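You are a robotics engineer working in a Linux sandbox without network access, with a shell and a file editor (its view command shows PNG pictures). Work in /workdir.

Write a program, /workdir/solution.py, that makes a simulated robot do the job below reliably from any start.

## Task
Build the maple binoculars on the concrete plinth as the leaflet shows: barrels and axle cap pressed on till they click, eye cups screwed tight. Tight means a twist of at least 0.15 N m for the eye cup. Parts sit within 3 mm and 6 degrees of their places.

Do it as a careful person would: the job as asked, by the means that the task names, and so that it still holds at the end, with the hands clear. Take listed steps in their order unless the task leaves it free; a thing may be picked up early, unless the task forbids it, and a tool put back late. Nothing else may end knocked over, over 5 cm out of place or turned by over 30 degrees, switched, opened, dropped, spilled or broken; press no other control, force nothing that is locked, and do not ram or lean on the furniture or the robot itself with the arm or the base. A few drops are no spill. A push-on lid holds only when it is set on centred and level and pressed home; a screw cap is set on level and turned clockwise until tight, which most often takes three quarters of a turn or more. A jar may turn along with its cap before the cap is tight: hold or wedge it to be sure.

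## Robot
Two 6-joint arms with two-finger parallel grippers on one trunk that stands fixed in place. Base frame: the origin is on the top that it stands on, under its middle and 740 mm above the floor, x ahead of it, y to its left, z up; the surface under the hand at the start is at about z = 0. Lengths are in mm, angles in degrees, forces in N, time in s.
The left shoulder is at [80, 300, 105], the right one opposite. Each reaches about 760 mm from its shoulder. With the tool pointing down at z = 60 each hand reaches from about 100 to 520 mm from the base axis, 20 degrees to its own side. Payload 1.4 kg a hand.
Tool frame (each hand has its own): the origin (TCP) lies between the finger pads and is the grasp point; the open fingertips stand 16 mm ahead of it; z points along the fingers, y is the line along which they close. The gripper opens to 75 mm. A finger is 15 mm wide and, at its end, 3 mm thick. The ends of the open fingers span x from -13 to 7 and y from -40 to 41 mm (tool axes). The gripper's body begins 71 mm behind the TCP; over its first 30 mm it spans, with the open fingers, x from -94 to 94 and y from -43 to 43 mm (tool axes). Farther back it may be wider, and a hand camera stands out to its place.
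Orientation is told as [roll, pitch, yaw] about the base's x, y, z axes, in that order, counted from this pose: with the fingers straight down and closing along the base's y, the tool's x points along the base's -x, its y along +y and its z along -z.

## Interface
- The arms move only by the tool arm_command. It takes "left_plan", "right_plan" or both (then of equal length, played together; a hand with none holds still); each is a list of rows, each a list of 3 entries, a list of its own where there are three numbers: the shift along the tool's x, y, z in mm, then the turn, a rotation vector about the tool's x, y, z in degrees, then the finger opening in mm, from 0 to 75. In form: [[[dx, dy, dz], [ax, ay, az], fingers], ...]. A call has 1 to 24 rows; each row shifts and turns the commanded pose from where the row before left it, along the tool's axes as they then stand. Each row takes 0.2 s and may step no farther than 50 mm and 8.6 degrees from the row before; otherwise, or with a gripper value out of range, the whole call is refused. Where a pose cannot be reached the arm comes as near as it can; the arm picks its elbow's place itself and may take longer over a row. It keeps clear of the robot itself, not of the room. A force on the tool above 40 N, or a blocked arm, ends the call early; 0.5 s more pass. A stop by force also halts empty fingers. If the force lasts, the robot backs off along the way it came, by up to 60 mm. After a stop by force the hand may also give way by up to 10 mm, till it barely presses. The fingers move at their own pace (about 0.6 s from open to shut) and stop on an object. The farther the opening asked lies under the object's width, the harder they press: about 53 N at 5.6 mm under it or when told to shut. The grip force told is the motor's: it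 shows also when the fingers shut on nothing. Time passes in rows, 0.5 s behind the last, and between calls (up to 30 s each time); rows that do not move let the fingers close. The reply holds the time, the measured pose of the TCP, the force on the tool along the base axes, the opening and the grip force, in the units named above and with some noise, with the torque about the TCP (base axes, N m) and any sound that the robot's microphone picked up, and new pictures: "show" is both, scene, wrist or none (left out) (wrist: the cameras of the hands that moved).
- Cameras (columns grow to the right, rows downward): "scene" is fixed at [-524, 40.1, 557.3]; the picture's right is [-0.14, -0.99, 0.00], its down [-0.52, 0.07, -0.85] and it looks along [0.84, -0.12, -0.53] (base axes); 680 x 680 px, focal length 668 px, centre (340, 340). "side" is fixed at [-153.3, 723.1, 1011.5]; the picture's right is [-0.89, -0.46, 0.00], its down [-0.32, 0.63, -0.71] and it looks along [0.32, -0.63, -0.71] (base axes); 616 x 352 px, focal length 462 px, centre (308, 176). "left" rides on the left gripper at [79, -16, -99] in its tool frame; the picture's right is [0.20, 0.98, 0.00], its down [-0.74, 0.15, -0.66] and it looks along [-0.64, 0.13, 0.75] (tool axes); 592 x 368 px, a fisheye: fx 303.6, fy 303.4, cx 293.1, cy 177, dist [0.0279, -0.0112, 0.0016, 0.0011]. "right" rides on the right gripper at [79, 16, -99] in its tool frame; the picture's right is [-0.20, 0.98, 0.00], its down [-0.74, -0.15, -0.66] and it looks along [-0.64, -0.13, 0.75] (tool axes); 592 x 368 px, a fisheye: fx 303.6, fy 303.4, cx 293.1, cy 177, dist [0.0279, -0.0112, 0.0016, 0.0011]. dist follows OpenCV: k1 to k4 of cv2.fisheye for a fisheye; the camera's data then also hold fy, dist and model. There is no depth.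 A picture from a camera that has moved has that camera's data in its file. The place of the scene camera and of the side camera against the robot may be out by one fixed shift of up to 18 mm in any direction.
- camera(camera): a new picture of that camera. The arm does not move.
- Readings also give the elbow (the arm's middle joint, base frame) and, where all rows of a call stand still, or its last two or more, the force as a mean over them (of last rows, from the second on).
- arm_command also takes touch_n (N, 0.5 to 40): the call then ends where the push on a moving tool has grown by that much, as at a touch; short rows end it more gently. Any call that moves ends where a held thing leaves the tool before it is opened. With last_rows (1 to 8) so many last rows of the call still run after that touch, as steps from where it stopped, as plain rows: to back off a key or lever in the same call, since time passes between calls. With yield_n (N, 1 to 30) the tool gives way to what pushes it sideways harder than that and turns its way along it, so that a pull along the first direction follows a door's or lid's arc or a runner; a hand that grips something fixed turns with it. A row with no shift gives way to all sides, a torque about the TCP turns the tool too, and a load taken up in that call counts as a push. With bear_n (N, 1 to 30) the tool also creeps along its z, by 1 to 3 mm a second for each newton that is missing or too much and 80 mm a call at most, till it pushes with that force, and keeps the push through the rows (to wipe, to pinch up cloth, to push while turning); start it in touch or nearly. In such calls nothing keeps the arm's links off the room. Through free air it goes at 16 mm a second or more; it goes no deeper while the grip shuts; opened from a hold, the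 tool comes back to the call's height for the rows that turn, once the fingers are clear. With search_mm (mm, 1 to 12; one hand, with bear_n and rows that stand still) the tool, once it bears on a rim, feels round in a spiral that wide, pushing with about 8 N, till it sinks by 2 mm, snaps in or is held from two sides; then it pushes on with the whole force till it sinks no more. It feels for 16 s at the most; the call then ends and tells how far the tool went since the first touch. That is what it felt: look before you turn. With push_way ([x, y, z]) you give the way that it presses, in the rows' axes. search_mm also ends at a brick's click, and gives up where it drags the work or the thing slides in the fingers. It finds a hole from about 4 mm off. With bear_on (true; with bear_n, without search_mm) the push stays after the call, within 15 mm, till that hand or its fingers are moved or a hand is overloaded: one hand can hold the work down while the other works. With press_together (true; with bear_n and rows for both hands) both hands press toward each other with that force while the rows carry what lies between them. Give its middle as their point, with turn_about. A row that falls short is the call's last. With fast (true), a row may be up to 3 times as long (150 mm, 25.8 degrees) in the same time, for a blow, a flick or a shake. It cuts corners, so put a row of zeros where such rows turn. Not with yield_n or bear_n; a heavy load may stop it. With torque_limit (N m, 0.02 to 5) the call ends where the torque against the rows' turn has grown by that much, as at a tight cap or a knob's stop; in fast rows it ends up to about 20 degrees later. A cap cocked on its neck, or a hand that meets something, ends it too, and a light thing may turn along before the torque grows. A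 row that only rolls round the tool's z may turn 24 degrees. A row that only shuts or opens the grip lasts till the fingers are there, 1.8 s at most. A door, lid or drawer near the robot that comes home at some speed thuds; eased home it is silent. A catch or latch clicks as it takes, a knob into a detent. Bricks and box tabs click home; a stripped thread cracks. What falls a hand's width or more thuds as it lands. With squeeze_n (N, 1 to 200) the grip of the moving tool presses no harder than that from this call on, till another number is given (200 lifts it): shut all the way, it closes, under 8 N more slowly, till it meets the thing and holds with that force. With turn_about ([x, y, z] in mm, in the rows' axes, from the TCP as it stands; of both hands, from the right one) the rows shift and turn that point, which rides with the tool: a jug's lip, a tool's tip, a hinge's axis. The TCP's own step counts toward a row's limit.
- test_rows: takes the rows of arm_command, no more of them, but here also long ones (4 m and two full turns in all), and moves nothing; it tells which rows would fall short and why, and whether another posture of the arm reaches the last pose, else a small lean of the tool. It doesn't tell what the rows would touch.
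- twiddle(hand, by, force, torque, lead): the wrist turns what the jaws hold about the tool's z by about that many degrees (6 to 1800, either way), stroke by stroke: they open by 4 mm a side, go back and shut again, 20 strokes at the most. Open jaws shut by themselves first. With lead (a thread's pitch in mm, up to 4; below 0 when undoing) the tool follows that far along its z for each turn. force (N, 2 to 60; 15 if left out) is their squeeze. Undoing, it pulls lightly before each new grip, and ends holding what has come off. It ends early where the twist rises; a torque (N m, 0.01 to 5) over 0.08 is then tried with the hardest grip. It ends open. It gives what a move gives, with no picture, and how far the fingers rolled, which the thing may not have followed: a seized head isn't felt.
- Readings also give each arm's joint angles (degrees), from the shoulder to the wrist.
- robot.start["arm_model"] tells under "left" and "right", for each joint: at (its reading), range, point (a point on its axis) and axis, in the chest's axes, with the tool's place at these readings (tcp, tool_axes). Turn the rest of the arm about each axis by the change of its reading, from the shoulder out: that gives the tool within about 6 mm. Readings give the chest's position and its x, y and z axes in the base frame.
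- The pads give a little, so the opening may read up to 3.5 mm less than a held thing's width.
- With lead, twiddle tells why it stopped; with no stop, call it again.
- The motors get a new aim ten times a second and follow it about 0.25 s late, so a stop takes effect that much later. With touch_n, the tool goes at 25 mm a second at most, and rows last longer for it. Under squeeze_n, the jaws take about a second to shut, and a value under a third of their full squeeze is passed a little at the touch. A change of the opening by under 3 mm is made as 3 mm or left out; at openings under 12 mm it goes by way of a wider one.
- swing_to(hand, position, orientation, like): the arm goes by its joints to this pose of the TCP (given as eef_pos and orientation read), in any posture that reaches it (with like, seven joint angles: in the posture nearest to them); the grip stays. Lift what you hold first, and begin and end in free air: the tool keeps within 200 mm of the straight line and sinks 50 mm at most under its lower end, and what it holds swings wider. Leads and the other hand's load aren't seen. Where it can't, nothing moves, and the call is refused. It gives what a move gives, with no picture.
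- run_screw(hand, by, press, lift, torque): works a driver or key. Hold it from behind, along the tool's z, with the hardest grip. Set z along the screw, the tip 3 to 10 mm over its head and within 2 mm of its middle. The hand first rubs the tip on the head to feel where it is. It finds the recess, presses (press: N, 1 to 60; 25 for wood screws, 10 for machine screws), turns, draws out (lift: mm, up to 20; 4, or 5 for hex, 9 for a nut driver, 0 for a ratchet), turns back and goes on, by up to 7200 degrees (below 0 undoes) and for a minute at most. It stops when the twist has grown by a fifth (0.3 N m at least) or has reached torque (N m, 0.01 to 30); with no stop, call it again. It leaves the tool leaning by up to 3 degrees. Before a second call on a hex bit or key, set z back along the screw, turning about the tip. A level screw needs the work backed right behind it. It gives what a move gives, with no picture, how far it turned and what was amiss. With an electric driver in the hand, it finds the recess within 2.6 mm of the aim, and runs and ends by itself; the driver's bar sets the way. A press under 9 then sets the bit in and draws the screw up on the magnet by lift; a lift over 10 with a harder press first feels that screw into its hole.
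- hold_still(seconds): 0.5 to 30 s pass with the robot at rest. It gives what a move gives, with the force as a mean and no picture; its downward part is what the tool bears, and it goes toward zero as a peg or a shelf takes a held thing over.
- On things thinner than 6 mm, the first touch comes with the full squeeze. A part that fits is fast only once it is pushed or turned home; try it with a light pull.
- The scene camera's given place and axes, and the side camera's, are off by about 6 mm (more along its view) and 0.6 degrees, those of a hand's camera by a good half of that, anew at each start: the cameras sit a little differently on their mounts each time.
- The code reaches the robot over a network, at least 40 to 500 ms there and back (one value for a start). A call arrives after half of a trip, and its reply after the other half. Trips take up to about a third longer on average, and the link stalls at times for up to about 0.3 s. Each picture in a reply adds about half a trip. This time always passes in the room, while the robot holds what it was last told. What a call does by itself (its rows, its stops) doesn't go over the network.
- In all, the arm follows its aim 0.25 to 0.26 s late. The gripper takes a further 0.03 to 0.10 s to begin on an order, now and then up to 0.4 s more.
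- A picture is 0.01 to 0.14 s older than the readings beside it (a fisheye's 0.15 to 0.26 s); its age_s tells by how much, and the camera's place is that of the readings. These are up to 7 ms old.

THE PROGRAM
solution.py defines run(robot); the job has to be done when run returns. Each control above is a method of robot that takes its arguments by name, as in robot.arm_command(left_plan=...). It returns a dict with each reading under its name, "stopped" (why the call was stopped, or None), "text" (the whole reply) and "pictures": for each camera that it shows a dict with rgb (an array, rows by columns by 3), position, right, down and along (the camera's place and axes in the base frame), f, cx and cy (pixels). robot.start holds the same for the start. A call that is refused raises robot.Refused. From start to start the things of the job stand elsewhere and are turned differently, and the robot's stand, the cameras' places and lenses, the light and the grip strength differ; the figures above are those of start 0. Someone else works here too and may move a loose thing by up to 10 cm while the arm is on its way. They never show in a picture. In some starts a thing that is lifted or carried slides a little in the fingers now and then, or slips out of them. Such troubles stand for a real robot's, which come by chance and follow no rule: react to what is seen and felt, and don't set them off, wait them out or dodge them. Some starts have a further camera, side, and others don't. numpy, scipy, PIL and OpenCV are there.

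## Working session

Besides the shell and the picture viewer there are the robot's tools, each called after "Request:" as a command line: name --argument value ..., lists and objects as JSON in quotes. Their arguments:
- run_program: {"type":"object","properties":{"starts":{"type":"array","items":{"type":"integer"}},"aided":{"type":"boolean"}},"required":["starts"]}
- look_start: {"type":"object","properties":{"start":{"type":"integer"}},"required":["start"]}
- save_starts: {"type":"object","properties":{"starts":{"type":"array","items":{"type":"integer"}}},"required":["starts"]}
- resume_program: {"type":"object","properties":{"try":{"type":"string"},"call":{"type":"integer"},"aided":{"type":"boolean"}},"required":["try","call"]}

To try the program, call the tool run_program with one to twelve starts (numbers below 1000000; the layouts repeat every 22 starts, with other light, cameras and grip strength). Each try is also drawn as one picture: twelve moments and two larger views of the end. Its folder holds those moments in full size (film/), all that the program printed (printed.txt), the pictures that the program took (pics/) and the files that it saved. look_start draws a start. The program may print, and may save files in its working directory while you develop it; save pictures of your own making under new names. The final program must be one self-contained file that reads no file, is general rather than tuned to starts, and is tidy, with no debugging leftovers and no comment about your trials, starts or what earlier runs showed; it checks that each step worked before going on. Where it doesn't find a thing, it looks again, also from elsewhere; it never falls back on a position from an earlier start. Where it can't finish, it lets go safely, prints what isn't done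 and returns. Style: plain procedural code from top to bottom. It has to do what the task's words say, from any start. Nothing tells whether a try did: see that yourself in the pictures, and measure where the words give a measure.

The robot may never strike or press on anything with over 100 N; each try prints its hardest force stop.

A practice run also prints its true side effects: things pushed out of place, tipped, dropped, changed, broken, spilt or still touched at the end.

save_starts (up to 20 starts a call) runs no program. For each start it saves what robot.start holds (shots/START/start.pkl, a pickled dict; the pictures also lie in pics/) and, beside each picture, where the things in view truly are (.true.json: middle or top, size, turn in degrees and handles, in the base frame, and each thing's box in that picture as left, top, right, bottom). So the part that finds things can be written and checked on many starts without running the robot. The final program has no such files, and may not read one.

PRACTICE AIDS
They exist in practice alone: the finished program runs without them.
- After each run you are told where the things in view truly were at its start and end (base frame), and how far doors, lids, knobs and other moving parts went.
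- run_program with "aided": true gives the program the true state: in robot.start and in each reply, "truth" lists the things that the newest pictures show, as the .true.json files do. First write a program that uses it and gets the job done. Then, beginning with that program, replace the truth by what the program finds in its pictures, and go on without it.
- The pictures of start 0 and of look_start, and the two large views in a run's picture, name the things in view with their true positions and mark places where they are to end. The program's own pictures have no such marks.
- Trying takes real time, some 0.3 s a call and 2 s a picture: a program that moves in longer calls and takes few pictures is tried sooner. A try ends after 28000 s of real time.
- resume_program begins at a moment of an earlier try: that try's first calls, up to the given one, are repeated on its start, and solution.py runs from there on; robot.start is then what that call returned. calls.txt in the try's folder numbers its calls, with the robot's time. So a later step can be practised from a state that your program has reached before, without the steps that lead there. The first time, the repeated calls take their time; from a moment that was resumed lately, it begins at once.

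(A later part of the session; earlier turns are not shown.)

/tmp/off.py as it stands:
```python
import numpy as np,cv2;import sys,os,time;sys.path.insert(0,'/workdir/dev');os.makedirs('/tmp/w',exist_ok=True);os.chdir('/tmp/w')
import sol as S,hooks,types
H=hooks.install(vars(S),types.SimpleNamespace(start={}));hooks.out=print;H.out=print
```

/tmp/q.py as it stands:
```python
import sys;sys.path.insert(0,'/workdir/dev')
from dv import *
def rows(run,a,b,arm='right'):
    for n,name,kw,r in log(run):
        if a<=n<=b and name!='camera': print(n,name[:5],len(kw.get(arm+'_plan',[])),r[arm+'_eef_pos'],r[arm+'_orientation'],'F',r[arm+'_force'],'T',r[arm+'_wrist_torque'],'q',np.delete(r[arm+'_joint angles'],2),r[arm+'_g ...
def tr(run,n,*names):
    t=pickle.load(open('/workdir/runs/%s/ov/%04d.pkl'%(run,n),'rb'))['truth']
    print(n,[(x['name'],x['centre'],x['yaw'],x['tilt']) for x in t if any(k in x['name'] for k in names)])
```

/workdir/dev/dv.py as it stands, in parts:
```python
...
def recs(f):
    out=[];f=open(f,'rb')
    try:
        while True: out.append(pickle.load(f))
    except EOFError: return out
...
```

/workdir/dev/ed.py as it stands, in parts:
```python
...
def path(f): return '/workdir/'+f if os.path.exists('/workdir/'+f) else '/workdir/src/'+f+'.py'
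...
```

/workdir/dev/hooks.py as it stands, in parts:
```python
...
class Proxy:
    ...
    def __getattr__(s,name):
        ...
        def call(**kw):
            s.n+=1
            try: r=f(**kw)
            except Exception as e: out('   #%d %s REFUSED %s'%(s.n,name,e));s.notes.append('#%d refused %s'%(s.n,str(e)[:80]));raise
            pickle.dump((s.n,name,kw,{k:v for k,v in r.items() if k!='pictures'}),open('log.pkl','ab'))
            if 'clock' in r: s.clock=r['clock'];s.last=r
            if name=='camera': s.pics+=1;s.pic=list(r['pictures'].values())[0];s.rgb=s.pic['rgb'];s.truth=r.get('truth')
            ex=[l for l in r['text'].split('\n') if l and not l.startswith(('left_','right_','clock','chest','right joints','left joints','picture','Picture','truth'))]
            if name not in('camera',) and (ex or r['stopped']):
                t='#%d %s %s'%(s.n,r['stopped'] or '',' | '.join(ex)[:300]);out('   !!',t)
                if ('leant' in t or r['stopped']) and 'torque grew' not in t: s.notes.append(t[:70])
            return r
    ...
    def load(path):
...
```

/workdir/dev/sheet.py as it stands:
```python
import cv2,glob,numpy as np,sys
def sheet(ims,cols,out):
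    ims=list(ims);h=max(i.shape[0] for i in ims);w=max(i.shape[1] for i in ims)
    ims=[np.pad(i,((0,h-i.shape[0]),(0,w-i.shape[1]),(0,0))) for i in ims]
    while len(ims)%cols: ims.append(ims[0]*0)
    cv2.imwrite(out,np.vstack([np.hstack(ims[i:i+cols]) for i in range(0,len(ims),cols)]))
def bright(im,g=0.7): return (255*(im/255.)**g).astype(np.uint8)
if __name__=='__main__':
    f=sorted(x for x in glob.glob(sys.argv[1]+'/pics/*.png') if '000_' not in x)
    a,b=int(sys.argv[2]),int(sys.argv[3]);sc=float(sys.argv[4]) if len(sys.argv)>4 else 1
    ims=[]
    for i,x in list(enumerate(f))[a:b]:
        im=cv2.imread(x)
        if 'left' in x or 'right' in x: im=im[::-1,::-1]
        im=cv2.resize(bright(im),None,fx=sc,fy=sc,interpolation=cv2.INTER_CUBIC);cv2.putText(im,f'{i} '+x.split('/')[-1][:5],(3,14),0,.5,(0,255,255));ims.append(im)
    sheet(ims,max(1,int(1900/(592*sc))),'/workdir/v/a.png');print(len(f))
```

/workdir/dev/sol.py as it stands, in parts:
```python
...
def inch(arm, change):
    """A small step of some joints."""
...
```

```bash
cd /workdir; sed -i "s/'picture','Picture','truth'))\]/'picture','Picture','truth','stops so far'))]/" dev/hooks.py; for r in 033_start33; do sed -n 189,236p runs/$r/log.txt | grep -v "stops so far" | cut -c1-220; done; echo; sed -n 157,229p runs/033_start35/log.txt | cut -c1-200
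```

```text
[248] carry_out === 4 barrel cpu 20 real 472
[248]  pick right barrel6 at [ 328. -523.] slant 0 w 16 cost 2.5 tilt 17 q [-39.  12. 103.  48.   3.   5.] -> [ 307. -183.   48.] slant 0 q [ 25.  -5. 111.  59.  -2.  -6.]
[250]   look r 18  
[252]   look r 18  bar6:88
[254]   settle 1 steps [-0.4   0.53 -4.32  0.34  0.29  0.1 ] -> [-0.1   0.3  -0.8  -0.02 -0.21 -0.02] 0.9
[256]   look r 18  bar6:90
[257]  pick -> width 14.6 in hand off plan [-0.28  1.38  0.61 -0.17 -0.25 -0.04]
[257]  put_on barrel
[260]   look r 18 HELD 78% step [ 0.37  0.05 -0.25 -0.1   1.69  0.04] SLID pli0:94 hoo1:68 len2:97 hoo4:69 bar6:78 len8:75
[262]   look r 18 HELD 85% step [ 0.05  0.01 -0.17 -0.02 -0.04  0.01] pli0:92 hoo1:69 len2:96 hoo4:55 bar6:85
[263]   settle 0 steps [ 0.05 -1.24  0.28 -0.08 -0.18  0.12] -> [ 0.05 -1.24  0.28 -0.08 -0.18  0.12] 0.9
[263]   engage barrel
[264]     look r 18 HELD 84% step [ 0.06 -0.02 -0.17  0.05  0.02 -0.01] pli0:93 hoo1:70 len2:98 hoo4:57 bar6:84
[266]     settle 2 steps [ 0.03 -1.15 -1.52  0.2  -0.76  0.11] -> [-0.12 -0.13  0.74  0.76 -1.01 -0.83] 1.1
[267]     look r 18 HELD 80% step [ 0.07 -0.03 -0.06  0.04  0.03 -0.  ] pli0:95 hoo1:71 len2:98 hoo4:59 bar6:81
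[269]     settle 2 steps [ 0.75  0.16  0.87  0.67 -1.12 -0.7 ] -> [ 0.89 -0.25  0.83  0.7  -1.08 -1.28] 2.6
[270]     look r 18 HELD 82% step [ 0.08  0.   -0.15 -0.    0.04  0.01] pli0:90 hoo1:75 len2:99 hoo4:63 bar6:83
[272]     settle 2 steps [ 0.7   0.43  0.83  0.85 -0.98 -1.12] -> [-0.25 -0.08  0.74  0.75 -0.81 -1.07] 1.3
[273]     look r 18 HELD 83% step [ 0.06 -0.02 -0.07  0.04  0.04 -0.  ] pli0:92 hoo1:67 len2:99 hoo4:53 bar6:83
[275]     settle 2 steps [-0.43  0.26  0.46  0.67 -0.76 -1.17] -> [-0.19 -0.43  0.44  0.84 -0.66 -2.  ] 1.8
[276]     look r 18 HELD 83% step [ 0.03 -0.01 -0.1  -0.   -0.03  0.01] pli0:93 hoo1:74 len2:97 hoo4:63 bar6:83
[278]     settle 2 steps [-0.82  0.58  0.4   0.89 -0.62 -1.67] -> [-1.27  0.54  0.33  0.43 -0.77  0.12] 4.5
[279]     look r 18 HELD 79% step [ 0.06 -0.02 -0.14  0.04  0.   -0.01] pli0:89 hoo1:76 len2:97 hoo4:56 bar6:79
[280]     settle 1 steps [-0.03 -0.73  0.39  0.36 -0.88 -0.27] -> [ 0.09 -0.1  -0.48  0.45 -0.7  -0.74] 0.7
[281]     look r 18 HELD 85% step [ 0.01  0.01  0.02 -0.03  0.01  0.02] pli0:95 hoo1:70 len2:97 bar6:86
[281]    line_up -> PECK want [0.08 0.  ] got [0.45 0.17] yaw 0.00 0.00
[282]    dip -> al/ac [0.41 1.  ] over-top -0.6 over-seat 6.7 tilt [0.96 0.16] yaw 0.0 F [-4.6, -2.2, -2.2] w 14.6 
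[283]    dip -> al/ac [0.61 0.81] over-top -0.5 over-seat 6.8 tilt [1.27 0.18] yaw 0.0 F [-2.6, -0.7, -0.6] w 14.6 
[289]    press_home -> al/ac [10.93  2.1 ] over-top -5.2 over-seat 2.1 tilt [ 0.5  -0.22] yaw 0.0 F [-1.6, 1.0, 2.3] w 14.6 
[290]    dip -> al/ac [12.3   3.78] over-top 1.6 over-seat 8.9 tilt [-0.85 -0.36] yaw 0.0 F [0.3, 0.2, -0.5] w 14.6 
[291]     look r 18 HELD 46% step [-0.29 -1.4  -2.88  1.28 -0.16 -0.43] SLID pli0:92 hoo1:72 len2:96 bar6:46
[293]     settle 2 steps [-10.59  -5.16  -1.8    0.85   1.03  -0.83] -> [-7.08 -2.46 -1.15  1.21  0.31 -0.77] 23.3
[294]     look r 18 HELD 48% step [ 1.11  0.08 -0.17 -0.11  1.    0.05] pli0:94 hoo1:71 len2:97 bar6:48
[296]     settle 2 steps [-6.32 -3.14 -1.23  1.17  0.21 -0.84] -> [-5.95 -2.56 -1.16  1.21  0.11 -0.77] 20.0
[297]     look r 18 HELD 46% step [ 1.62  0.16 -0.16 -0.23  1.52  0.09] pli0:95 hoo1:70 len2:97 bar6:47
[299]     settle 2 steps [-6.42 -3.11 -1.28  1.15  0.23 -0.84] -> [-6.12 -3.74 -1.28  1.12  0.21 -0.85] 22.2
[300]     look r 18 HELD 49% step [ 2.25  0.26 -0.38 -0.27  2.06  0.11] pli0:92 hoo1:71 len2:100 bar6:50
[302]     settle 2 steps [-6.43 -3.24 -1.37  1.19  0.24 -0.8 ] -> [-6.7  -3.93 -1.89  1.14  0.34 -0.89] 23.7
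[303]     look r 18 HELD 47% step [ 1.8   0.15 -0.26 -0.18  1.69  0.08] pli0:89 hoo1:70 len2:97 bar6:48
[305]     settle 2 steps [-6.39 -3.29 -1.47  1.2   0.25 -0.79] -> [-6.47 -3.03 -1.47  1.12  0.2  -0.42] 22.0
[306]     look r 18 HELD 47% step [ 1.33  0.07 -0.15 -0.12  1.24  0.05] pli0:93 hoo1:70 len2:97 bar6:48
[308]     settle 2 steps [-6.31 -3.57 -1.54  1.09  0.19 -0.52] -> [-6.27 -3.67 -1.53  1.09  0.19 -0.54] 22.3
[309]     look r 18 HELD 47% step [ 1.44  0.08 -0.1  -0.16  1.37  0.07] pli0:94 hoo1:69 len2:97 bar6:48
[311]     settle 2 steps [-6.32 -3.43 -1.7   1.1   0.17 -0.57] -> [-6.19 -2.55 -1.62  1.29  0.17 -1.09] 20.4
[312]     look r 18 HELD 47% step [ 1.74  0.03 -0.04 -0.11  1.7   0.06] pli0:94 hoo1:74 len2:97 bar6:47
[314]     settle 2 steps [-6.57 -2.97 -1.79  1.2   0.25 -1.  ] -> [-7.05 -3.13 -2.32  1.06  0.28 -0.57] 23.3
[314]    line_up -> PECK want [-0.21 -0.21] got [7.05 0.09] yaw 0.00 0.00
[315]    dip -> al/ac [12.83  1.65] over-top 5.2 over-seat 12.5 tilt [-0.55  0.93] yaw 0.0 F [-3.3, -2.3, 2.5] w 14.6 

[193] carry_out === 4 barrel cpu 16 real 406
[193]  pick right barrel10 at [ 302. -529.] slant 0 w 16 cost 2.6 tilt 17 q [-44.   8. 108.  48.   1.   1.] -> [ 313. -279.   48.] slant 0 q [  4. -11. 115.  59.  -2.  -5.]
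[196]   look r 18  
[198]   look r 18  bar10:87
[202]   settle 3 steps [ 0.65  1.66 -2.26  0.12 -0.13  0.09] -> [-0.31  0.16  0.5  -0.09 -0.62  0.07] 0.8
[204]   look r 18  bar10:89
[205]  pick -> width 14.9 in hand off plan [-0.33 -0.35 -0.73 -0.43 -0.8   0.19]
[205]  put_on barrel
[207]   look r 18 HELD 82% step [ 0.52 -0.17  0.09  0.28  2.07 -0.09] SLID pli0:96 hoo3:56 len6:79 len7:97 hoo9:64 bar10:82
[209]   look r 18 HELD 81% step [ 0.04 -0.08 -0.07  0.18 -0.02 -0.04] pli0:97 hoo3:56 len7:98 hoo9:68 bar10:82
[211]   settle 1 steps [ 1.4  -0.56  0.16 -0.07 -0.34 -0.06] -> [ 0.24 -1.42  0.03  0.   -0.11 -0.59] 1.0
[211]   engage barrel
[212]     look r 18 HELD 81% step [ 0.08 -0.09 -0.11  0.17  0.02 -0.03] pli0:96 hoo3:78 len7:98 hoo9:72 bar10:81
[214]     settle 2 steps [ 1.47 -1.11  0.3   0.14 -0.95 -0.57] -> [-0.91 -0.68  0.    0.39 -0.49 -1.53] 3.6
[215]     look r 18 HELD 80% step [ 0.08 -0.13 -0.22  0.15 -0.02 -0.02] pli0:97 hoo3:62 len7:94 hoo9:74 bar10:80
[217]     settle 2 steps [-0.58 -0.2  -0.07  0.43 -0.51 -1.43] -> [-0.59 -0.11 -0.07  0.46 -0.51 -1.52] 1.9
[218]     look r 18 HELD 78% step [ 0.09 -0.09 -0.33  0.06 -0.05  0.  ] pli0:98 hoo3:59 len7:98 hoo9:70 bar10:78
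[220]     settle 2 steps [-0.47 -0.06 -0.08  0.43 -0.51 -1.56] -> [ 0.11 -0.02 -0.01  0.44 -0.62 -1.56] 0.4
[221]     look r 18 HELD 78% step [ 0.07 -0.15 -0.24  0.15 -0.04 -0.03] pli0:97 hoo3:65 len7:98 hoo9:72 bar10:79
[221]    line_up -> PECK want [-0.12  0.03] got [-0.23  0.04] yaw 0.00 0.00
[222]    dip -> al/ac [-0.54 -0.62] over-top -1.3 over-seat 6.0 tilt [1.1 0.4] yaw 0.0 F [0.1, 0.4, 1.6] w 14.9 
[223]    dip -> al/ac [-0.64  0.19] over-top -1.7 over-seat 5.6 tilt [1.18 0.42] yaw 0.0 F [-2.7, -0.7, -0.1] w 14.9 
   !! #226  heard: snap
[227]    press_home -> al/ac [-1.    0.19] over-top -7.2 over-seat 0.1 tilt [2.12 0.54] yaw 0.0 F [0.4, -1.8, -0.3] w 14.9 True
[227]   engage -> al/ac [-1.    0.19] over-top -7.2 over-seat 0.1 tilt [2.12 0.54] yaw 0.0 F [0.4, -1.8, -0.3] w 14.9
[230]    look r 18  pli0:98 len7:97 hoo9:66 bar10:83
[230]   find_on_guides -> 0.83 [-0.19  0.32  0.11  0.  ]
[230] carry_out -> PLACED barrel [-0.19  0.32  0.11  0.  ] slant 0.2
[230] carry_out === 5 barrel cpu 17 real 459
[230]  pick right barrel4 at [ 457. -345.] slant 0 w 16 cost 2.7 tilt 17 q [ -7.  22.  90.  53.  -6. -22.] -> [ 324. -176.   48.] slant 0 q [ 25.  -3. 108.  58.   2.   6.]
[232]   look r 18  
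[234]   look r 18  bar4:86
[239]   settle 4 steps [ 0.    0.09 -2.16 -0.1   0.28  0.09] -> [-0.15  0.28  1.22 -0.09 -0.12 -0.13] 1.4
[241]   look r 18  bar4:88 rin13:98
[242]  pick -> width 14.9 in hand off plan [-0.12 -1.02 -0.46  0.3  -0.22 -0.24]
[242]  put_on barrel
[244]   look r 18 HELD 84% step [ 0.95  0.33 -0.43 -0.45  2.    0.17] SLID pli0:100 bar4:84 len7:78 bar10:89
[246]   look r 18 HELD 77% step [ 0.05  0.06 -0.06 -0.06  0.02  0.04] pli0:100 bar4:77 hoo9:58 bar10:91
[248]   settle 1 steps [ 1.58  0.22  1.02  0.11 -0.31 -0.03] -> [ 0.45  0.92 -0.49  0.02  0.08 -0.16] 0.7
[248]   engage barrel
[249]     look r 18 HELD 79% step [ 0.07 -0.04  0.04  0.16  0.01 -0.03] pli0:100 bar4:80 hoo9:67 bar10:91
[251]     settle 2 steps [ 1.39  1.73 -1.72  0.32 -0.54 -0.05] -> [ 0.79  0.39  1.95  0.24 -1.12  0.61] 1.9
[252]     look r 18 HELD 79% step [ 0.04 -0.03  0.13  0.09  0.01 -0.01] pli0:100 bar4:79 hoo9:77 bar10:91
[254]     settle 2 steps [ 1.41  0.71  2.03  0.35 -1.14  0.48] -> [-0.51 -0.07 -0.64  0.03 -0.38  0.38] 1.3
[255]     look r 18 HELD 79% step [ 0.    0.03  0.08  0.02 -0.02  0.02] pli0:100 bar4:79 hoo9:56 bar10:92
[255]    line_up -> PECK want [-0.1  -0.03] got [0.18 0.13] yaw 0.00 0.00
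[256]    dip -> al/ac [-0.18  0.1 ] over-top 0.2 over-seat 7.5 tilt [ 0.4  -0.07] yaw 0.0 F [-3.0, -0.4, 0.3] w 14.6 
   !! #262  heard: snap
[262]    press_home -> al/ac [0.94 1.87] over-top -7.9 over-seat -0.6 tilt [1.18 0.19] yaw 0.0 F [-1.5, -2.0, 0.3] w 14.6 
[263]    dip -> al/ac [2.43 1.69] over-top -3.3 over-seat 4.0 tilt [0.22 0.03] yaw 0.0 F [2.9, 1.7, 0.6] w 14.6 
[264]     look r 18 HELD 87% step [ 2.51  0.09 -2.23 -0.    0.97 -0.  ] SLID pli0:100 bar4:87 hoo9:60 bar10:92
[266]     settle 2 steps [ 0.66 -0.45  5.61  0.66 -1.74  0.67] -> [ 0.23 -0.03  0.52  0.41 -0.79  0.1 ] 0.6
[267]     look r 18 HELD 84% step [ 0.79  0.09 -0.5  -0.23  2.12  0.08] SLID pli0:100 bar4:85 bar10:92
[268]     settle 1 steps [ 0.58 -0.04 -0.18  0.81 -2.71  0.1 ] -> [ 0.03 -0.03 -0.25  0.84 -2.6  -0.1 ] 0.8
[269]     look r 18 HELD 85% step [ 0.09  0.03 -0.04 -0.05  0.08  0.02] pli0:100 bar4:85 bar10:91
[269]    line_up -> PECK want [-0.68 -0.05] got [-0.77 -0.24] yaw 0.00 0.00
[270]    dip -> al/ac [-0.72 -0.61] over-top 2.4 over-seat 9.7 tilt [2.31 0.15] yaw 0.0 F [-4.3, -1.2, 1.1] w 14.6 
[276]    press_home -> al/ac [-5.23  0.07] over-top -7.6 over-seat -0.3 tilt [4.08 0.55] yaw 0.0 F [0.9, 0.1, 2.7] w 14.6 
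[277]    dip -> al/ac [-4.66 -0.21] over-top -4.7 over-seat 2.6 tilt [3.47 0.37] yaw 0.0 F [1.4, 0.7, -0.9] w 14.6 
[278]     look r 18 HELD 80% step [-2.64  0.14  0.28 -0.08 -2.35  0.05] SLID pli0:100 bar4:80 bar10:93
[280]     settle 2 steps [ 1.59  0.61  8.16  0.42 -1.68 -0.18] -> [ 0.46  0.06  1.14 -0.38 -0.39  0.4 ] 1.0
[281]     look r 18 HELD 83% step [-0.23 -0.02  0.14  0.02 -0.09 -0.  ] pli0:100 bar4:84 bar10:93
[282]     settle 1 steps [ 0.62 -0.52  0.98 -0.41 -0.4   0.31] -> [ 0.29  0.21  0.48 -0.22 -0.23 -0.37] 0.9
[283]     look r 18 HELD 79% step [-0.24 -0.02  0.23 -0.01 -0.09  0.01] pli0:100 bar4:80 bar10:93
[283]    line_up -> PECK want [-1.12  0.27] got [-1.4   0.17] yaw 0.00 0.00
[284]    dip -> al/ac [-2.72 -0.27] over-top -6.3 over-seat 1.0 tilt [1.71 0.13] yaw 0.0 F [1.1, 0.4, -0.9] w 14.6 
[290]    press_home -> al/ac [-3.36 -0.18] over-top -7.1 over-seat 0.2 tilt [1.95 0.19] yaw 0.0 F [0.2, -1.6, 0.2] w 14.6 
[291]    dip -> al/ac [-0.75 -1.2 ] over-top 4.0 over-seat 11.3 tilt [-0.33 -0.38] yaw 0.0 F [2.3, 1.3, 0.4] w 14.6 
[292]     look r 18 HELD 82% step [-0.28  0.02  0.24 -0.05 -0.14  0.03] pli0:100 bar4:82 bar10:92
[293]     settle 1 steps [ 0.75  0.64 -0.53 -0.26 -0.32 -0.34] -> [-0.07  0.01 -0.22 -0.37 -0.25 -0.15] 0.2
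[294]     look r 18 HELD 83% step [-0.3   0.    0.39 -0.06 -0.1   0.04] pli0:100 bar4:83 bar10:93
[294]    line_up -> PECK want [-0.52  0.52] got [-0.51  0.45] yaw 0.00 0.00
[295]    dip -> al/ac [-0.48  1.2 ] over-top 1.9 over-seat 9.2 tilt [ 0.04 -0.43] yaw 0.0 F [-3.7, -2.6, 0.4] w 14.6 
```

```bash
cd /workdir; sed -n 197,290p runs/033_start31/log.txt | cut -c1-200
```

```text
[257] carry_out === 4 barrel cpu 18 real 499
[257]  pick right barrel2 at [ 201. -602.] slant 0 w 16 cost 2.6 tilt 17 q [-65.   8. 107.  48.   3.   9.] -> [301. -69.  48.] slant 0 q [44.  6. 99. 58.  2.  7.]
[260]   look r 18  
[262]   look r 18  bar2:88
[272]   settle 9 steps [-1.27  0.12 -4.29  1.31 -0.11  0.18] -> [-2.27 -1.   -1.8   0.89 -0.36  0.77] 2.7
[274]   look r 18  bar2:91
[275]  pick -> width 14.6 in hand off plan [ 0.17 -0.71  1.07 -0.42  0.61 -0.65]
[275]  put_on barrel
[278]   look r 18 HELD 85% step [ 0.05 -0.02 -0.28  0.26 -0.3  -0.08] pli0:100 bar2:85 len5:69 hoo10:74 hoo14:76 len15:100
[280]   look r 18 HELD 82% step [-0.13  0.07 -0.    0.19 -0.24 -0.06] pli0:100 bar2:83 hoo10:59 hoo14:75 len15:100
[284]   settle 3 steps [-0.34  0.29  4.39  0.46 -0.41  0.2 ] -> [-0.31 -0.17  2.13  0.23 -0.08 -0.12] 1.1
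[284]   engage barrel
[285]     look r 18 HELD 79% step [ 0.1   0.06 -0.22  0.2  -0.07 -0.06] pli0:97 bar2:80 hoo10:68 hoo14:75 len15:99
[287]     settle 2 steps [-0.12  0.28  1.31  0.63 -0.43  0.03] -> [ 0.02  0.09  1.29  0.57 -0.46  0.24] 0.7
[288]     look r 18 HELD 79% step [ 0.11  0.05 -0.21  0.25 -0.05 -0.07] pli0:97 bar2:80 hoo10:54 hoo14:73 len15:95
[290]     settle 2 steps [-0.29 -0.28  1.48  0.52 -0.4   0.25] -> [-0.3  -0.29  1.5   0.52 -0.4   0.25] 2.2
[291]     look r 18 HELD 80% step [ 0.11  0.04 -0.24  0.24 -0.05 -0.07] pli0:100 bar2:81 hoo10:53 hoo14:73 len15:100
[292]     settle 1 steps [-0.14 -0.13  1.74  0.54 -0.43  0.24] -> [ 0.3   0.29  1.82  0.62 -0.51  0.24] 0.8
[293]     look r 18 HELD 79% step [ 0.12  0.06 -0.2   0.17  0.03 -0.05] pli0:100 bar2:79 hoo10:65 hoo14:65 len15:100
[293]    line_up -> PECK want [-0.01  0.  ] got [-0.    0.11] yaw 0.00 0.00
[294]    dip -> al/ac [0.07 0.29] over-top -2.1 over-seat 5.2 tilt [0.76 0.46] yaw 0.0 F [-0.6, -1.9, 4.3] w 14.6 
[295]    dip -> al/ac [-0.2   0.03] over-top -2.3 over-seat 5.0 tilt [1.05 0.54] yaw 0.0 F [-1.5, -3.4, 2.6] w 14.6 
   !! #297  heard: snap
[298]    press_home -> al/ac [-0.29 -0.53] over-top -6.5 over-seat 0.8 tilt [1.83 0.8 ] yaw 0.0 F [-1.3, -1.4, 1.9] w 14.6 True
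[298]   engage -> al/ac [-0.29 -0.53] over-top -6.5 over-seat 0.8 tilt [1.83 0.8 ] yaw 0.0 F [-1.3, -1.4, 1.9] w 14.6
[301]    look r 18  pli0:100 bar2:80 hoo14:73 len15:100
[301]   find_on_guides -> 0.80 [0.01 0.33 0.92 0.  ]
[301] carry_out -> PLACED barrel [0.01 0.33 0.92 0.  ] slant 1.3
[301] carry_out === 5 barrel cpu 20 real 573
[301]  pick right barrel4 at [162.  86.] slant 0 w 16 cost 2.8 tilt 25 q [ 75.  14. 102.  39.  -1.  -0.] -> [ 303. -173.   48.] slant 0 q [ 26. -14. 119.  51.  -5. -10.]
[303]   look r 18  pli0:87
[305]   look r 18  bar4:93
[313]   settle 7 steps [-1.48  0.45  2.49  0.28 -0.2   0.11] -> [-0.06 -0.01  1.78  0.09 -0.49 -0.42] 2.0
[315]   look r 18  bar4:94
[316]  pick -> width 14.6 in hand off plan [-0.85 -1.21 -1.83  0.54 -0.22  0.13]
[316]  put_on barrel
[318]   look r 18 HELD 81% step [ 0.5   0.19 -0.09 -0.26  1.97  0.14] SLID pli0:95 bar2:92 bar4:82 hoo14:61 len15:63
[320]   look r 18 HELD 84% step [ 0.04  0.01  0.12  0.13  0.14 -0.06] pli0:93 bar2:89 bar4:85 hoo10:68 hoo14:63
[329]   settle 8 steps [-0.41 -0.25  3.12  0.75 -0.45  0.14] -> [ 1.18 -2.69  1.85  0.78 -0.28  2.13] 2.5
[329]   engage barrel
[330]     look r 18 HELD 82% step [ 0.05  0.09  0.05  0.06  0.13 -0.03] pli0:91 bar2:92 bar4:82 hoo10:75 hoo14:62
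[332]     settle 2 steps [ 1.92  0.03  1.51  1.26 -0.98  2.81] -> [ 0.43 -0.25  1.51  1.05 -0.88  3.47] 1.6
[333]     look r 18 HELD 79% step [ 0.01  0.08  0.14  0.1   0.09 -0.05] pli0:97 bar2:93 bar4:80 hoo10:70 hoo14:63
[335]     settle 2 steps [ 0.05 -1.82  1.42  0.94 -0.8   3.17] -> [ 0.45 -3.15  1.38  1.89 -0.17  0.58] 10.5
[336]     look r 18 HELD 76% step [-0.01  0.05  0.25  0.16  0.12 -0.08] pli0:92 bar2:91 bar4:76 hoo10:72 hoo14:65
[338]     settle 2 steps [-0.3  -2.47  1.54  1.93 -0.17  0.8 ] -> [-1.25 -1.9   1.5   2.74  0.4  -1.34] 8.2
[339]     look r 18 HELD 84% step [ 0.02  0.15  0.1  -0.07  0.08  0.04] pli0:91 bar2:91 bar4:84 hoo10:68 hoo14:64
[341]     settle 2 steps [-0.61 -2.63  1.47  2.68  0.34 -1.49] -> [-1.23  2.2   2.01  3.41  0.39  6.09] 8.2
[342]     look r 18 HELD 87% step [ 0.04  0.15  0.   -0.07  0.07  0.04] pli0:99 bar2:91 bar4:87 hoo10:69 hoo14:54
[344]     settle 2 steps [-1.85  2.1   1.69  3.42  0.54  5.95] -> [-0.9  -0.34 -0.06  2.51  0.5   7.46] 3.2
[345]     look r 18 HELD 81% step [ 0.    0.11  0.21  0.03  0.1  -0.02] pli0:100 bar2:90 bar4:82 hoo10:69 hoo14:66
[347]     settle 2 steps [-0.7  -0.33 -0.    2.54  0.44  7.55] -> [ 1.29 -0.52  0.36  2.84  0.27  7.33] 4.4
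[348]     look r 18 HELD 81% step [ 0.04  0.11  0.2   0.06  0.16 -0.03] pli0:99 bar2:91 bar4:81 hoo10:72 hoo14:57
[350]     settle 2 steps [ 0.96 -0.17  0.56  2.85  0.28  7.36] -> [-1.73 -1.16 -0.11  2.71  0.81  7.02] 6.7
[351]     look r 18 HELD 82% step [-0.01  0.13  0.18  0.    0.07  0.  ] pli0:100 bar2:89 bar4:83 hoo10:68 hoo14:63
[353]     settle 2 steps [-1.03 -1.35  0.06  2.78  0.77  6.84] -> [ 0.46 -1.85  1.07  3.79  1.04  4.84] 6.5
[353]    line_up -> PECK want [-0.07 -0.04] got [0.34 1.9 ] yaw 0.00 0.00
[354]    dip -> al/ac [1.71 2.35] over-top -1.4 over-seat 5.9 tilt [0.63 4.29] yaw 0.0 F [-0.7, -2.0, 4.5] w 14.6 
[355]    dip -> al/ac [2.71 2.37] over-top -1.8 over-seat 5.5 tilt [0.91 4.75] yaw 0.0 F [-1.8, -2.7, 3.6] w 14.6 
[361]    press_home -> al/ac [3.49 1.  ] over-top -2.2 over-seat 5.1 tilt [1.29 5.62] yaw 0.0 F [-2.4, -2.1, 4.0] w 14.6 
[362]    dip -> al/ac [3.79 1.92] over-top 0.5 over-seat 7.8 tilt [0.64 5.5 ] yaw 0.0 F [1.3, -0.4, 0.4] w 14.6 
[363]     look r 18 HELD 85% step [ 2.06 -0.17 -1.25  0.29  1.99 -0.13] SLID pli0:100 bar2:89 bar4:85 hoo10:66 hoo14:66
[365]     settle 2 steps [ 0.12 -1.5   2.67  7.1  -0.76  4.45] -> [ 0.65 -1.74  3.    7.73 -0.46  2.84] 7.1
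[366]     look r 18 HELD 86% step [ 0.2   0.1  -0.37 -0.08  0.01  0.05] pli0:100 bar2:89 bar4:87 hoo10:70 hoo14:60
[368]     settle 2 steps [-0.08 -1.85  2.68  7.67 -0.37  2.87] -> [-1.47 -0.12  1.86  9.15  0.66  2.14] 6.3
[369]     look r 18 HELD 86% step [ 0.22  0.17 -0.45 -0.16  0.    0.1 ] pli0:100 bar2:90 bar4:87 hoo10:65 hoo14:70
[371]     settle 2 steps [-0.96 -0.1   2.02  9.16  0.6   2.24] -> [ 0.36 -1.49 -0.51  8.98  1.02  1.68] 5.4
[372]     look r 18 HELD 84% step [ 0.15  0.25 -0.36 -0.31 -0.09  0.18] pli0:99 bar2:90 bar4:85 hoo10:66 hoo14:50
[374]     settle 2 steps [ 0.37 -1.68 -0.58  8.96  1.03  1.62] -> [ 0.65 -1.91  1.07  9.55  0.92  0.49] 7.2
[375]     look r 18 HELD 86% step [ 0.23  0.26 -0.27 -0.35  0.04  0.21] pli0:99 bar2:88 bar4:87 hoo10:75 hoo14:52
[377]     settle 2 steps [ 0.8  -1.55  0.9   9.58  0.99  0.47] -> [ 1.21 -1.19  2.08  9.27  0.69  4.96] 6.0
[378]     look r 18 HELD 85% step [ 0.21  0.32 -0.41 -0.36 -0.01  0.21] pli0:99 bar2:90 bar4:85 hoo10:68 hoo14:74
[380]     settle 2 steps [ 0.93 -1.45  2.25  9.24  0.63  4.95] -> [ 0.81 -1.48  3.   10.49  1.05  2.23] 6.7
[381]     look r 18 HELD 83% step [ 0.18  0.36 -0.46 -0.46 -0.06  0.26] pli0:99 bar2:89 bar4:84 hoo10:69 hoo14:79
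[383]     settle 2 steps [ 1.72 -1.95  3.13 10.49  1.04  2.09] -> [ 0.59 -0.31  2.17 10.71  1.55  4.57] 3.6
[384]     look r 18 HELD 84% step [ 0.22  0.36 -0.49 -0.43 -0.05  0.24] pli0:100 bar2:89 bar4:85 hoo10:71 hoo14:77
[386]     settle 2 steps [ 0.52  0.8   2.2  10.75  1.52  4.58] -> [ 0.87 -1.03  1.44 10.05  1.52  5.66] 5.2
[386]    line_up -> PECK want [0.78 0.23] got [0.44 1.55] yaw 0.00 0.00
[387]    dip -> al/ac [0.1  1.16] over-top -2.9 over-seat 4.4 tilt [ 1.9  10.33] yaw 0.0 F [-2.5, -2.9, 2.4] w 14.6 
[388]    dip -> al/ac [0.03 1.24] over-top -3.0 over-seat 4.3 tilt [ 2.37 10.57] yaw 0.0 F [-1.5, -3.0, 4.5] w 14.6 
[394]    press_home -> al/ac [0.34 1.37] over-top -3.3 over-seat 4.0 tilt [ 2.5  10.73] yaw 0.0 F [-1.8, -2.6, 5.5] w 14.6 
[395]    dip -> al/ac [0.92 1.71] over-top 0.2 over-seat 7.5 tilt [ 1.8 10.4] yaw 0.0 F [0.5, -1.7, 0.1] w 14.6 
[396]     look r 18 HELD 84% step [ 0.18  0.56 -0.38 -0.59 -0.02  0.34] pli0:100 bar2:91 bar4:85 hoo10:60 hoo14:76
[398]     settle 2 steps [ 0.77 -1.11  1.47 10.9   0.45  6.02] -> [ 0.54  0.38  1.2  11.21  0.48  6.27] 3.3
[399]     look r 18 HELD 82% step [ 0.24  0.51 -0.41 -0.59  0.05  0.33] pli0:100 bar2:91 bar4:83 hoo10:72 hoo14:71
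[401]     settle 2 steps [ 1.02  1.16  1.71 11.39  0.45  6.12] -> [ 1.    0.95  0.85 11.09  0.57  6.94] 4.9
[402]     look r 18 HELD 83% step [ 0.26  0.5  -0.4  -0.58  0.08  0.33] pli0:99 bar2:89 bar4:83 hoo10:58 hoo14:63
[404]     settle 2 steps [ 1.32  1.12  1.01 11.11  0.61  7.  ] -> [-0.01 -0.02  0.31 10.8   0.91  7.13] 3.0
[405]     look r 18 HELD 84% step [ 0.26  0.52 -0.58 -0.6  -0.    0.34] pli0:100 bar2:89 bar4:85 hoo10:57 hoo14:65
[407]     settle 2 steps [-0.35  0.02  0.18 10.85  0.98  7.07] -> [-0.24 -0.22  0.22 10.76  0.94  7.26] 3.2
[408]     look r 18 HELD 84% step [ 0.25  0.52 -0.55 -0.63 -0.01  0.35] pli0:100 bar2:89 bar4:85 hoo10:58 hoo14:67
[410]     settle 2 steps [ 0.23 -0.08  0.38 10.83  0.88  7.25] -> [ 0.24  0.08  0.8  10.93  0.82  7.15] 3.0
[411]     look r 18 HELD 84% step [ 0.25  0.5  -0.55 -0.59 -0.    0.33] pli0:99 bar2:91 bar4:84 hoo10:65 hoo14:69
[413]     settle 2 steps [ 0.53  0.14  0.46 10.89  0.89  7.13] -> [ 0.18 -0.31  0.4  10.77  0.95  7.25] 3.2
```

```bash
cd /workdir; cat > /tmp/i1.py <<'E'
import sys;sys.path.insert(0,'/workdir/dev')
from dv import *
R=recs(f'/workdir/runs/{sys.argv[1]}/inch.pkl')
a,b=int(sys.argv[2]),int(sys.argv[3])
for n,tag,q,kk,ch,got,lead in R:
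    if a<=n<=b: print(n,'want',ch,'got',got,'kick',kk[:,0],'rub',lead[0,:3])
E
python3 /tmp/i1.py 033_start31 255 386
```

```text
264 want [-0.47  0.77  0.    0.   -0.62 -0.32] got [-0.17  0.01  0.    0.   -0.36 -0.13] kick [1.1  0.95] rub [0.78 0.57 0.57]
265 want [-0.18  0.77  0.    0.    0.   -0.06] got [-0.04  0.42  0.    0.    0.   -0.01] kick [1.37 0.95] rub [0.78 0.57 0.57]
266 want [ 0.    0.35  0.    0.    0.16 -0.13] got [ 0.22 -0.    0.    0.    0.76  0.01] kick [1.49 0.95] rub [0.78 0.57 0.57]
267 want [ 0.    0.36  0.    0.   -0.18  0.  ] got [ 0.   -0.    0.    0.    0.07  0.  ] kick [1.49 0.95] rub [0.78 0.57 0.57]
268 want [ 0.    0.36  0.    0.   -0.24  0.  ] got [ 0.  0.  0.  0. -0.  0.] kick [1.49 0.95] rub [0.78 0.57 0.57]
269 want [ 0.    0.36  0.    0.   -0.24  0.  ] got [ 0.27 -0.    0.    0.    0.    0.  ] kick [1.49 0.95] rub [0.78 0.57 0.57]
270 want [-0.71  0.34  0.    0.03 -0.99 -0.15] got [-0.12  0.02  0.    0.   -0.03  0.  ] kick [1.49 0.95] rub [0.78 0.57 0.57]
271 want [-0.15  0.34  0.    0.04  0.    0.42] got [ 0.39 -0.02  0.    0.1   0.    1.28] kick [1.49 0.95] rub [0.78 0.57 0.57]
272 want [-0.95  0.34  0.   -0.06 -0.83 -1.07] got [-0.26  0.02  0.   -0.   -0.13 -0.31] kick [1.55 0.95] rub [0.78 0.57 0.57]
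282 want [ 0.   -0.8   0.    0.15  0.    0.27] got [ 0.15  0.01 -0.    0.02 -0.01  0.1 ] kick [1.55 0.95] rub [0.75 0.59 0.56]
283 want [ 0.   -0.81  0.    0.12  0.   -0.34] got [-0.05 -0.11  0.   -0.    0.   -0.01] kick [1.55 0.95] rub [0.75 0.59 0.56]
284 want [ 0.   -0.7   0.    0.13  0.   -0.16] got [ 0.   -0.31  0.   -0.01  0.   -0.31] kick [1.55 0.95] rub [0.75 0.59 0.56]
286 want [ 0.   -0.25  0.    0.    0.    0.23] got [ 0.   -0.01  0.    0.    0.    0.54] kick [1.55 0.95] rub [0.75 0.59 0.56]
287 want [ 0.   -0.24  0.    0.    0.   -0.31] got [ 0.    0.    0.    0.    0.   -0.33] kick [1.55 0.95] rub [0.75 0.59 0.56]
289 want [ 0.   -0.28  0.    0.12  0.    0.  ] got [ 0.  0.  0. -0.  0.  0.] kick [1.55 0.95] rub [0.75 0.59 0.56]
290 want [ 0.   -0.28  0.    0.12  0.    0.  ] got [ 0. -0.  0. -0.  0.  0.] kick [1.55 0.95] rub [0.75 0.59 0.56]
292 want [ 0.   -0.32  0.    0.08  0.    0.  ] got [0.   0.   0.   0.11 0.   0.  ] kick [1.55 0.95] rub [0.75 0.59 0.56]
307 want [ 0.22 -0.38  0.    0.    0.    0.  ] got [ 0.02 -0.    0.    0.    0.    0.  ] kick [1.55 0.95] rub [0.76 0.58 0.56]
308 want [ 0.19 -0.38  0.    0.    0.    0.  ] got [-0.  0.  0.  0.  0.  0.] kick [1.55 1.12] rub [0.76 0.58 0.56]
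309 want [ 0.19 -0.38  0.    0.    0.    0.  ] got [ 0. -0.  0.  0.  0.  0.] kick [1.55 1.29] rub [0.76 0.58 0.56]
310 want [ 0.19 -0.38  0.    0.    0.    0.  ] got [-0.  -0.1  0.   0.   0.   0. ] kick [1.55 1.47] rub [0.76 0.58 0.56]
311 want [ 0.   -0.27  0.    0.   -0.36  0.  ] got [ 0.   -0.    0.    0.   -0.51  0.  ] kick [1.55 1.55] rub [0.76 0.58 0.56]
312 want [ 0.   -0.27  0.    0.    0.11 -0.11] got [ 0.   -0.    0.    0.    0.   -0.32] kick [1.55 1.55] rub [0.76 0.58 0.56]
313 want [ 0.   -0.27  0.    0.    0.    0.  ] got [ 0. -0.  0.  0.  0.  0.] kick [1.55 1.55] rub [0.76 0.58 0.56]
322 want [-0.2  -0.8   0.    0.17  0.    0.76] got [ 0.16 -0.74  0.    0.1   0.    1.1 ] kick [1.55 1.55] rub [0.8  0.67 0.55]
323 want [0.   0.   0.   0.   0.55 0.37] got [0.   0.31 0.   0.   1.16 0.26] kick [1.55 1.55] rub [0.8  0.67 0.55]
324 want [ 0.   -0.37  0.    0.   -0.45  0.52] got [ 0.41  0.    0.    0.   -0.13  0.51] kick [1.55 1.55] rub [0.8  0.67 0.55]
325 want [-0.38 -0.4   0.    0.    0.    0.81] got [0.53 0.   0.   0.   0.07 1.13] kick [1.55 1.55] rub [0.8  0.67 0.55]
326 want [-1.05 -0.4   0.    0.   -0.3  -0.49] got [-0.36  0.19 -0.   -0.    0.1  -0.31] kick [1.55 1.55] rub [0.8  0.67 0.55]
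327 want [-0.4  -0.59  0.    0.    0.    0.  ] got [ 0.3  -0.19  0.    0.    0.32  0.  ] kick [1.55 1.55] rub [0.8  0.67 0.55]
328 want [-0.99 -0.4   0.    0.   -0.73 -0.25] got [ 0.1   0.09 -0.   -0.   -0.07  0.11] kick [1.55 1.55] rub [0.8  0.67 0.55]
329 want [-1.08 -0.48  0.    0.   -0.64 -0.3 ] got [-0.    0.02  0.   -0.11 -0.   -0.01] kick [1.55 1.55] rub [0.8  0.67 0.55]
331 want [ 0.   -0.26  0.   -0.26  0.   -0.69] got [-0.21 -0.01  0.   -0.3   0.   -0.72] kick [1.55 1.55] rub [0.8  0.67 0.55]
332 want [ 0.   -0.25  0.    0.    0.    0.81] got [ 0.07  0.09 -0.    0.    0.11  1.24] kick [1.55 1.55] rub [0.8  0.67 0.55]
334 want [ 0.   -0.38  0.    0.25  0.   -1.33] got [ 0.35 -0.01 -0.    0.01  0.1  -1.12] kick [1.55 1.55] rub [0.8  0.67 0.55]
335 want [ 0.   -0.37  0.    0.28  0.   -1.25] got [ 0.69  0.    0.   -0.    0.21 -0.78] kick [1.55 1.55] rub [0.8  0.67 0.55]
337 want [ 0.   -0.43  0.    0.4   0.   -1.65] got [ 0.18  0.02 -0.   -0.11 -0.02 -1.32] kick [1.55 1.55] rub [0.8  0.67 0.55]
338 want [ 0.   -0.45  0.    0.54  0.   -1.14] got [ 0.21 -0.    0.    0.08  0.11 -0.69] kick [1.55 1.55] rub [0.8  0.67 0.55]
340 want [ 0.   -0.43  0.    0.48  0.   -1.65] got [ 0.72  0.    0.   -0.01  0.22 -1.09] kick [1.55 1.55] rub [0.8  0.67 0.55]
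341 want [ 0.   -0.41  0.    0.    3.23  8.12] got [ 0.15 -0.    0.1   0.03  4.17  8.37] kick [1.55 1.55] rub [0.8  0.67 0.55]
343 want [ 0.   -0.45  0.    0.16  0.    2.19] got [ 0.09  0.   -0.    0.    0.01  2.29] kick [1.55 1.55] rub [0.8  0.67 0.55]
344 want [ 0.   -0.45  0.    0.18  0.   -0.39] got [ 0.   -0.42  0.   -0.01  0.   -0.52] kick [1.55 1.55] rub [0.8  0.67 0.55]
346 want [ 0.   -0.04  0.    0.15  0.    0.05] got [ 0.   -0.    0.   -0.    0.    0.22] kick [1.55 1.55] rub [0.8  0.67 0.55]
347 want [ 0.   -0.04  0.    0.15  0.   -0.17] got [ 0.41  0.    0.    0.32  0.22 -0.11] kick [1.55 1.55] rub [0.8  0.67 0.55]
349 want [ 0.   -0.08  0.   -0.13  0.   -0.5 ] got [ 0.    0.    0.   -0.53  0.   -0.61] kick [1.55 1.55] rub [0.8  0.67 0.55]
350 want [ 0.   -0.09  0.    0.4   0.    0.1 ] got [ 0.    0.    0.   -0.    0.    0.22] kick [1.55 1.55] rub [0.8  0.67 0.55]
352 want [ 0.   -0.09  0.    0.31  0.   -0.52] got [ 0.64  0.    0.    0.22  0.33 -0.18] kick [1.55 1.55] rub [0.8  0.67 0.55]
353 want [ 0.   -0.07  0.    0.12  0.   -1.68] got [ 0.32  0.1   0.1  -0.1   0.07 -1.19] kick [1.55 1.55] rub [0.8  0.67 0.55]
364 want [ 0.   -0.62  0.    0.24  0.   -1.05] got [ 0.19 -0.01 -0.    0.   -0.01 -0.79] kick [1.55 1.55] rub [0.8  0.67 0.55]
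365 want [ 0.   -0.59  0.    0.26  0.   -1.  ] got [ 0.34 -0.    0.1  -0.    0.11 -0.48] kick [1.55 1.55] rub [0.8  0.67 0.55]
367 want [ 0.   -0.63  0.    0.31  0.   -1.19] got [ 0.69  0.01 -0.    0.    0.1  -0.48] kick [1.55 1.55] rub [0.8  0.67 0.55]
368 want [ 0.   -0.57  0.    0.32  1.06  0.4 ] got [ 0.43 -0.    0.   -0.    1.65  0.04] kick [1.55 1.55] rub [0.8  0.67 0.55]
370 want [ 0.   -0.52  0.    0.24  0.    0.36] got [ 0.27 -0.74  0.    0.2   0.    0.62] kick [1.55 1.55] rub [0.8  0.67 0.55]
371 want [ 0.    0.23  0.    0.07  0.   -1.23] got [ 0.18  0.12  0.    0.   -0.   -0.78] kick [1.55 1.55] rub [0.8  0.67 0.55]
373 want [ 0.    0.15  0.    0.11  0.   -1.24] got [ 0.07  0.1   0.   -0.    0.   -0.7 ] kick [1.55 1.55] rub [0.8  0.67 0.55]
374 want [ 0.    0.06  0.    0.12  0.   -0.8 ] got [ 0.24  0.31 -0.    0.   -0.   -0.19] kick [1.55 1.55] rub [0.8  0.67 0.55]
376 want [ 0.   -0.16  0.    0.    0.89  1.43] got [ 0.05 -0.01 -0.   -0.    1.79  1.89] kick [1.55 1.55] rub [0.8  0.67 0.55]
377 want [ 0.   -0.12  0.    0.    0.    2.17] got [0.25 0.32 0.   0.   0.01 2.6 ] kick [1.55 1.55] rub [0.8  0.67 0.55]
379 want [ 0.   -0.47  0.    0.08  0.   -1.35] got [ 0.57  0.    0.    0.    0.11 -0.68] kick [1.55 1.55] rub [0.8  0.67 0.55]
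380 want [ 0.   -0.39  0.    0.12  0.   -2.43] got [ 0.2   0.29 -0.   -0.    0.1  -1.58] kick [1.55 1.55] rub [0.8  0.67 0.55]
382 want [ 0.   -0.61  0.    0.    0.97  0.99] got [ 0.18 -0.08 -0.   -0.    1.55  1.58] kick [1.55 1.55] rub [0.8  0.67 0.55]
383 want [ 0.   -0.5   0.    0.    0.    0.56] got [ 0.21 -0.    0.    0.    0.16  0.77] kick [1.55 1.55] rub [0.8  0.67 0.55]
385 want [ 0.   -0.49  0.   -0.09  0.    0.28] got [-0.16 -0.11  0.    0.01  0.    0.07] kick [1.55 1.55] rub [0.8  0.67 0.55]
386 want [ 0.   -0.41  0.   -0.1   0.    0.79] got [ 0.19 -0.1   0.   -0.11  0.    1.15] kick [1.55 1.55] rub [0.8  0.67 0.55]
```

```bash
cd /workdir; python3 - <<'E'
exec(open('/tmp/q.py').read())
t=pickle.load(open('/workdir/runs/033_start33/ov/0281.pkl','rb'))['truth']
for x in t: print(x)
rows('033_start33',281,290)
E
cat dev/replay.py
```

```text
{'name': 'concrete plinth', 'centre': [363.0, -217.0, 16.0], 'size': [190.0, 91.0, 32.0], 'yaw': -43.0, 'tilt': 0, 'foot_top_z': [0.0, 32.0]}
{'name': 'axle bridge', 'centre': [360.0, -16.0, 37.0], 'size': [146.0, 41.0, 74.0], 'yaw': -63.0, 'tilt': 0, 'foot_top_z': [0.0, 74.0]}
{'name': 'eyepiece yoke', 'centre': [447.0, -142.0, 6.0], 'size': [94.0, 30.0, 11.0], 'yaw': 104.0, 'tilt': 0, 'foot_top_z': [0.0, 11.0]}
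{'name': 'lens hood', 'centre': [401.0, -252.0, 39.0], 'size': [56.0, 56.0, 33.0], 'yaw': -166.0, 'tilt': 0, 'foot_top_z': [22.0, 55.0]}
{'name': 'objective lens', 'centre': [401.0, -252.0, 56.0], 'size': [41.0, 41.0, 15.0], 'yaw': -157.0, 'tilt': 0, 'foot_top_z': [48.0, 63.0]}
{'name': 'prism housing', 'centre': [276.0, 143.0, 39.0], 'size': [60.0, 48.0, 78.0], 'yaw': 175.0, 'tilt': 0, 'foot_top_z': [0.0, 78.0]}
{'name': 'lens hood', 'centre': [325.0, -181.0, 39.0], 'size': [56.0, 56.0, 33.0], 'yaw': -37.0, 'tilt': 0, 'foot_top_z': [22.0, 55.0]}
{'name': 'objective lens', 'centre': [324.0, -180.0, 56.0], 'size': [41.0, 41.0, 15.0], 'yaw': 57.0, 'tilt': 0, 'foot_top_z': [48.0, 63.0]}
{'name': 'prism housing', 'centre': [574.0, -200.0, 39.0], 'size': [60.0, 48.0, 78.0], 'yaw': -80.0, 'tilt': 0, 'foot_top_z': [0.0, 78.0]}
{'name': 'long eyepiece', 'centre': [256.0, -330.0, 13.0], 'size': [24.0, 24.0, 26.0], 'yaw': 41.0, 'tilt': 0, 'foot_top_z': [0.0, 26.0]}
{'name': 'short eyepiece', 'centre': [626.0, -313.0, 7.0], 'size': [24.0, 24.0, 14.0], 'yaw': -152.0, 'tilt': 0, 'foot_top_z': [0.0, 14.0]}
{'name': 'dioptre ring', 'centre': [496.0, -439.0, 6.0], 'size': [27.0, 27.0, 12.0], 'yaw': -112.0, 'tilt': 0, 'foot_top_z': [0.0, 12.0]}
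{'name': 'focus ring', 'centre': [106.0, -20.0, 7.0], 'size': [27.0, 27.0, 13.0], 'yaw': 106.0, 'tilt': 0, 'foot_top_z': [0.0, 13.0]}
{'name': 'maple barrel', 'centre': [222.0, 26.0, 38.0], 'size': [56.0, 56.0, 75.0], 'yaw': 19.0, 'tilt': 0, 'foot_top_z': [0.0, 75.0]}
{'name': 'eye cup', 'centre': [144.0, -88.0, 9.0], 'size': [31.0, 31.0, 18.0], 'yaw': -77.0, 'tilt': 0, 'foot_top_z': [0.0, 18.0]}
{'name': 'maple barrel', 'centre': [326.0, -180.0, 95.0], 'size': [56.0, 56.0, 75.0], 'yaw': -96.0, 'tilt': 2, 'foot_top_z': [57.0, 134.0]}
282 arm_c 6 [322.4, -173.0, 132.6] [1.2, -21.5, 30.4] F [-4.6, -2.2, -2.2] T [-0.02, 0.13, 0.03] q [ 24.8  -5.9 108.6  56.1  86.7  -5.3] 14.6   
283 arm_c 6 [322.6, -172.6, 132.5] [1.3, -21.1, 30.4] F [-2.6, -0.7, -0.6] T [-0.09, 0.09, -0.01] q [ 24.8  -5.5 108.2  56.4  86.7  -5.3] 14.6   
284 arm_c 4 [322.1, -172.4, 130.8] [1.4, -20.9, 30.4] F [-4.4, -1.9, 9.5] T [-0.07, 0.28, -0.01] q [ 24.8  -5.3 108.4  56.3  86.6  -5.3] 14.6   
285 arm_c 4 [323.7, -171.9, 129.1] [1.5, -20.9, 30.4] F [-1.1, -0.2, 15.5] T [-0.18, 0.42, -0.04] q [ 24.7  -5.  108.4  55.9  86.5  -5.3] 14.6   
286 arm_c 4 [327.0, -168.7, 125.0] [1.7, -21.0, 30.5] F [-0.3, 0.7, 18.6] T [-0.14, 0.5, 0.0] q [ 24.9  -4.1 108.5  54.8  86.3  -5.3] 14.6   
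287 arm_c 4 [326.3, -169.6, 120.6] [1.9, -20.2, 30.4] F [1.6, 1.7, 21.1] T [-0.14, 0.45, -0.07] q [ 24.7  -3.6 109.   54.7  86.2  -5.3] 14.6   
288 arm_c 4 [325.8, -168.7, 119.3] [1.9, -20.0, 30.5] F [2.6, 1.2, 25.9] T [-0.08, 0.45, 0.02] q [ 24.9  -3.4 109.1  54.6  86.2  -5.2] 14.6   
289 arm_c 4 [331.0, -168.1, 128.2] [1.6, -22.0, 30.4] F [-1.6, 1.0, 2.3] T [-0.04, 0.12, -0.09] q [ 24.7  -4.2 108.2  54.3  86.3  -5.3] 14.6   
290 arm_c 6 [330.3, -167.9, 135.5] [1.4, -23.4, 30.5] F [0.3, 0.2, -0.5] T [-0.01, 0.03, -0.01] q [ 24.8  -5.5 108.   54.4  86.3  -5.2] 14.6   
exec(open('/tmp/off.py').read())
from dv import *
import types
def restore(f):
    """State just before the look stored in f; gives the view (not absorbed) and the rgb."""
    d=pickle.load(open(f,'rb'));arm=S.job.arms[d['arm']];arm.strain=d['strain'];arm.width=d['width']
    for n,e in d['errors'].items(): S.job.arms[n].error=e.copy();S.job.arms[n].mount=d['mounts'][n]
    S.job.doubt=d['doubt'].astype(float)
    S.job.parts[:]=[types.SimpleNamespace(**{**p,'form':S.SHAPES[p['name']],'holder':p['holder'] and S.job.arms[p['holder']]}) for p in d['parts']]
    rgb=cv2.imdecode(d['png'],1);v=S.new_view(dict(d['pic'],rgb=rgb),d['arm']);arm.read=v.read;S.place_camera(v)
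    return v,rgb
def load_any(run):
    H.load(sorted(glob.glob(f'/workdir/runs/{run}*/st/*'))[-1].split('/runs/')[1]);S.job.table_colour={}
def pics(run): return sorted(glob.glob(f'/workdir/runs/{run}*/ov/*.pkl'))
```

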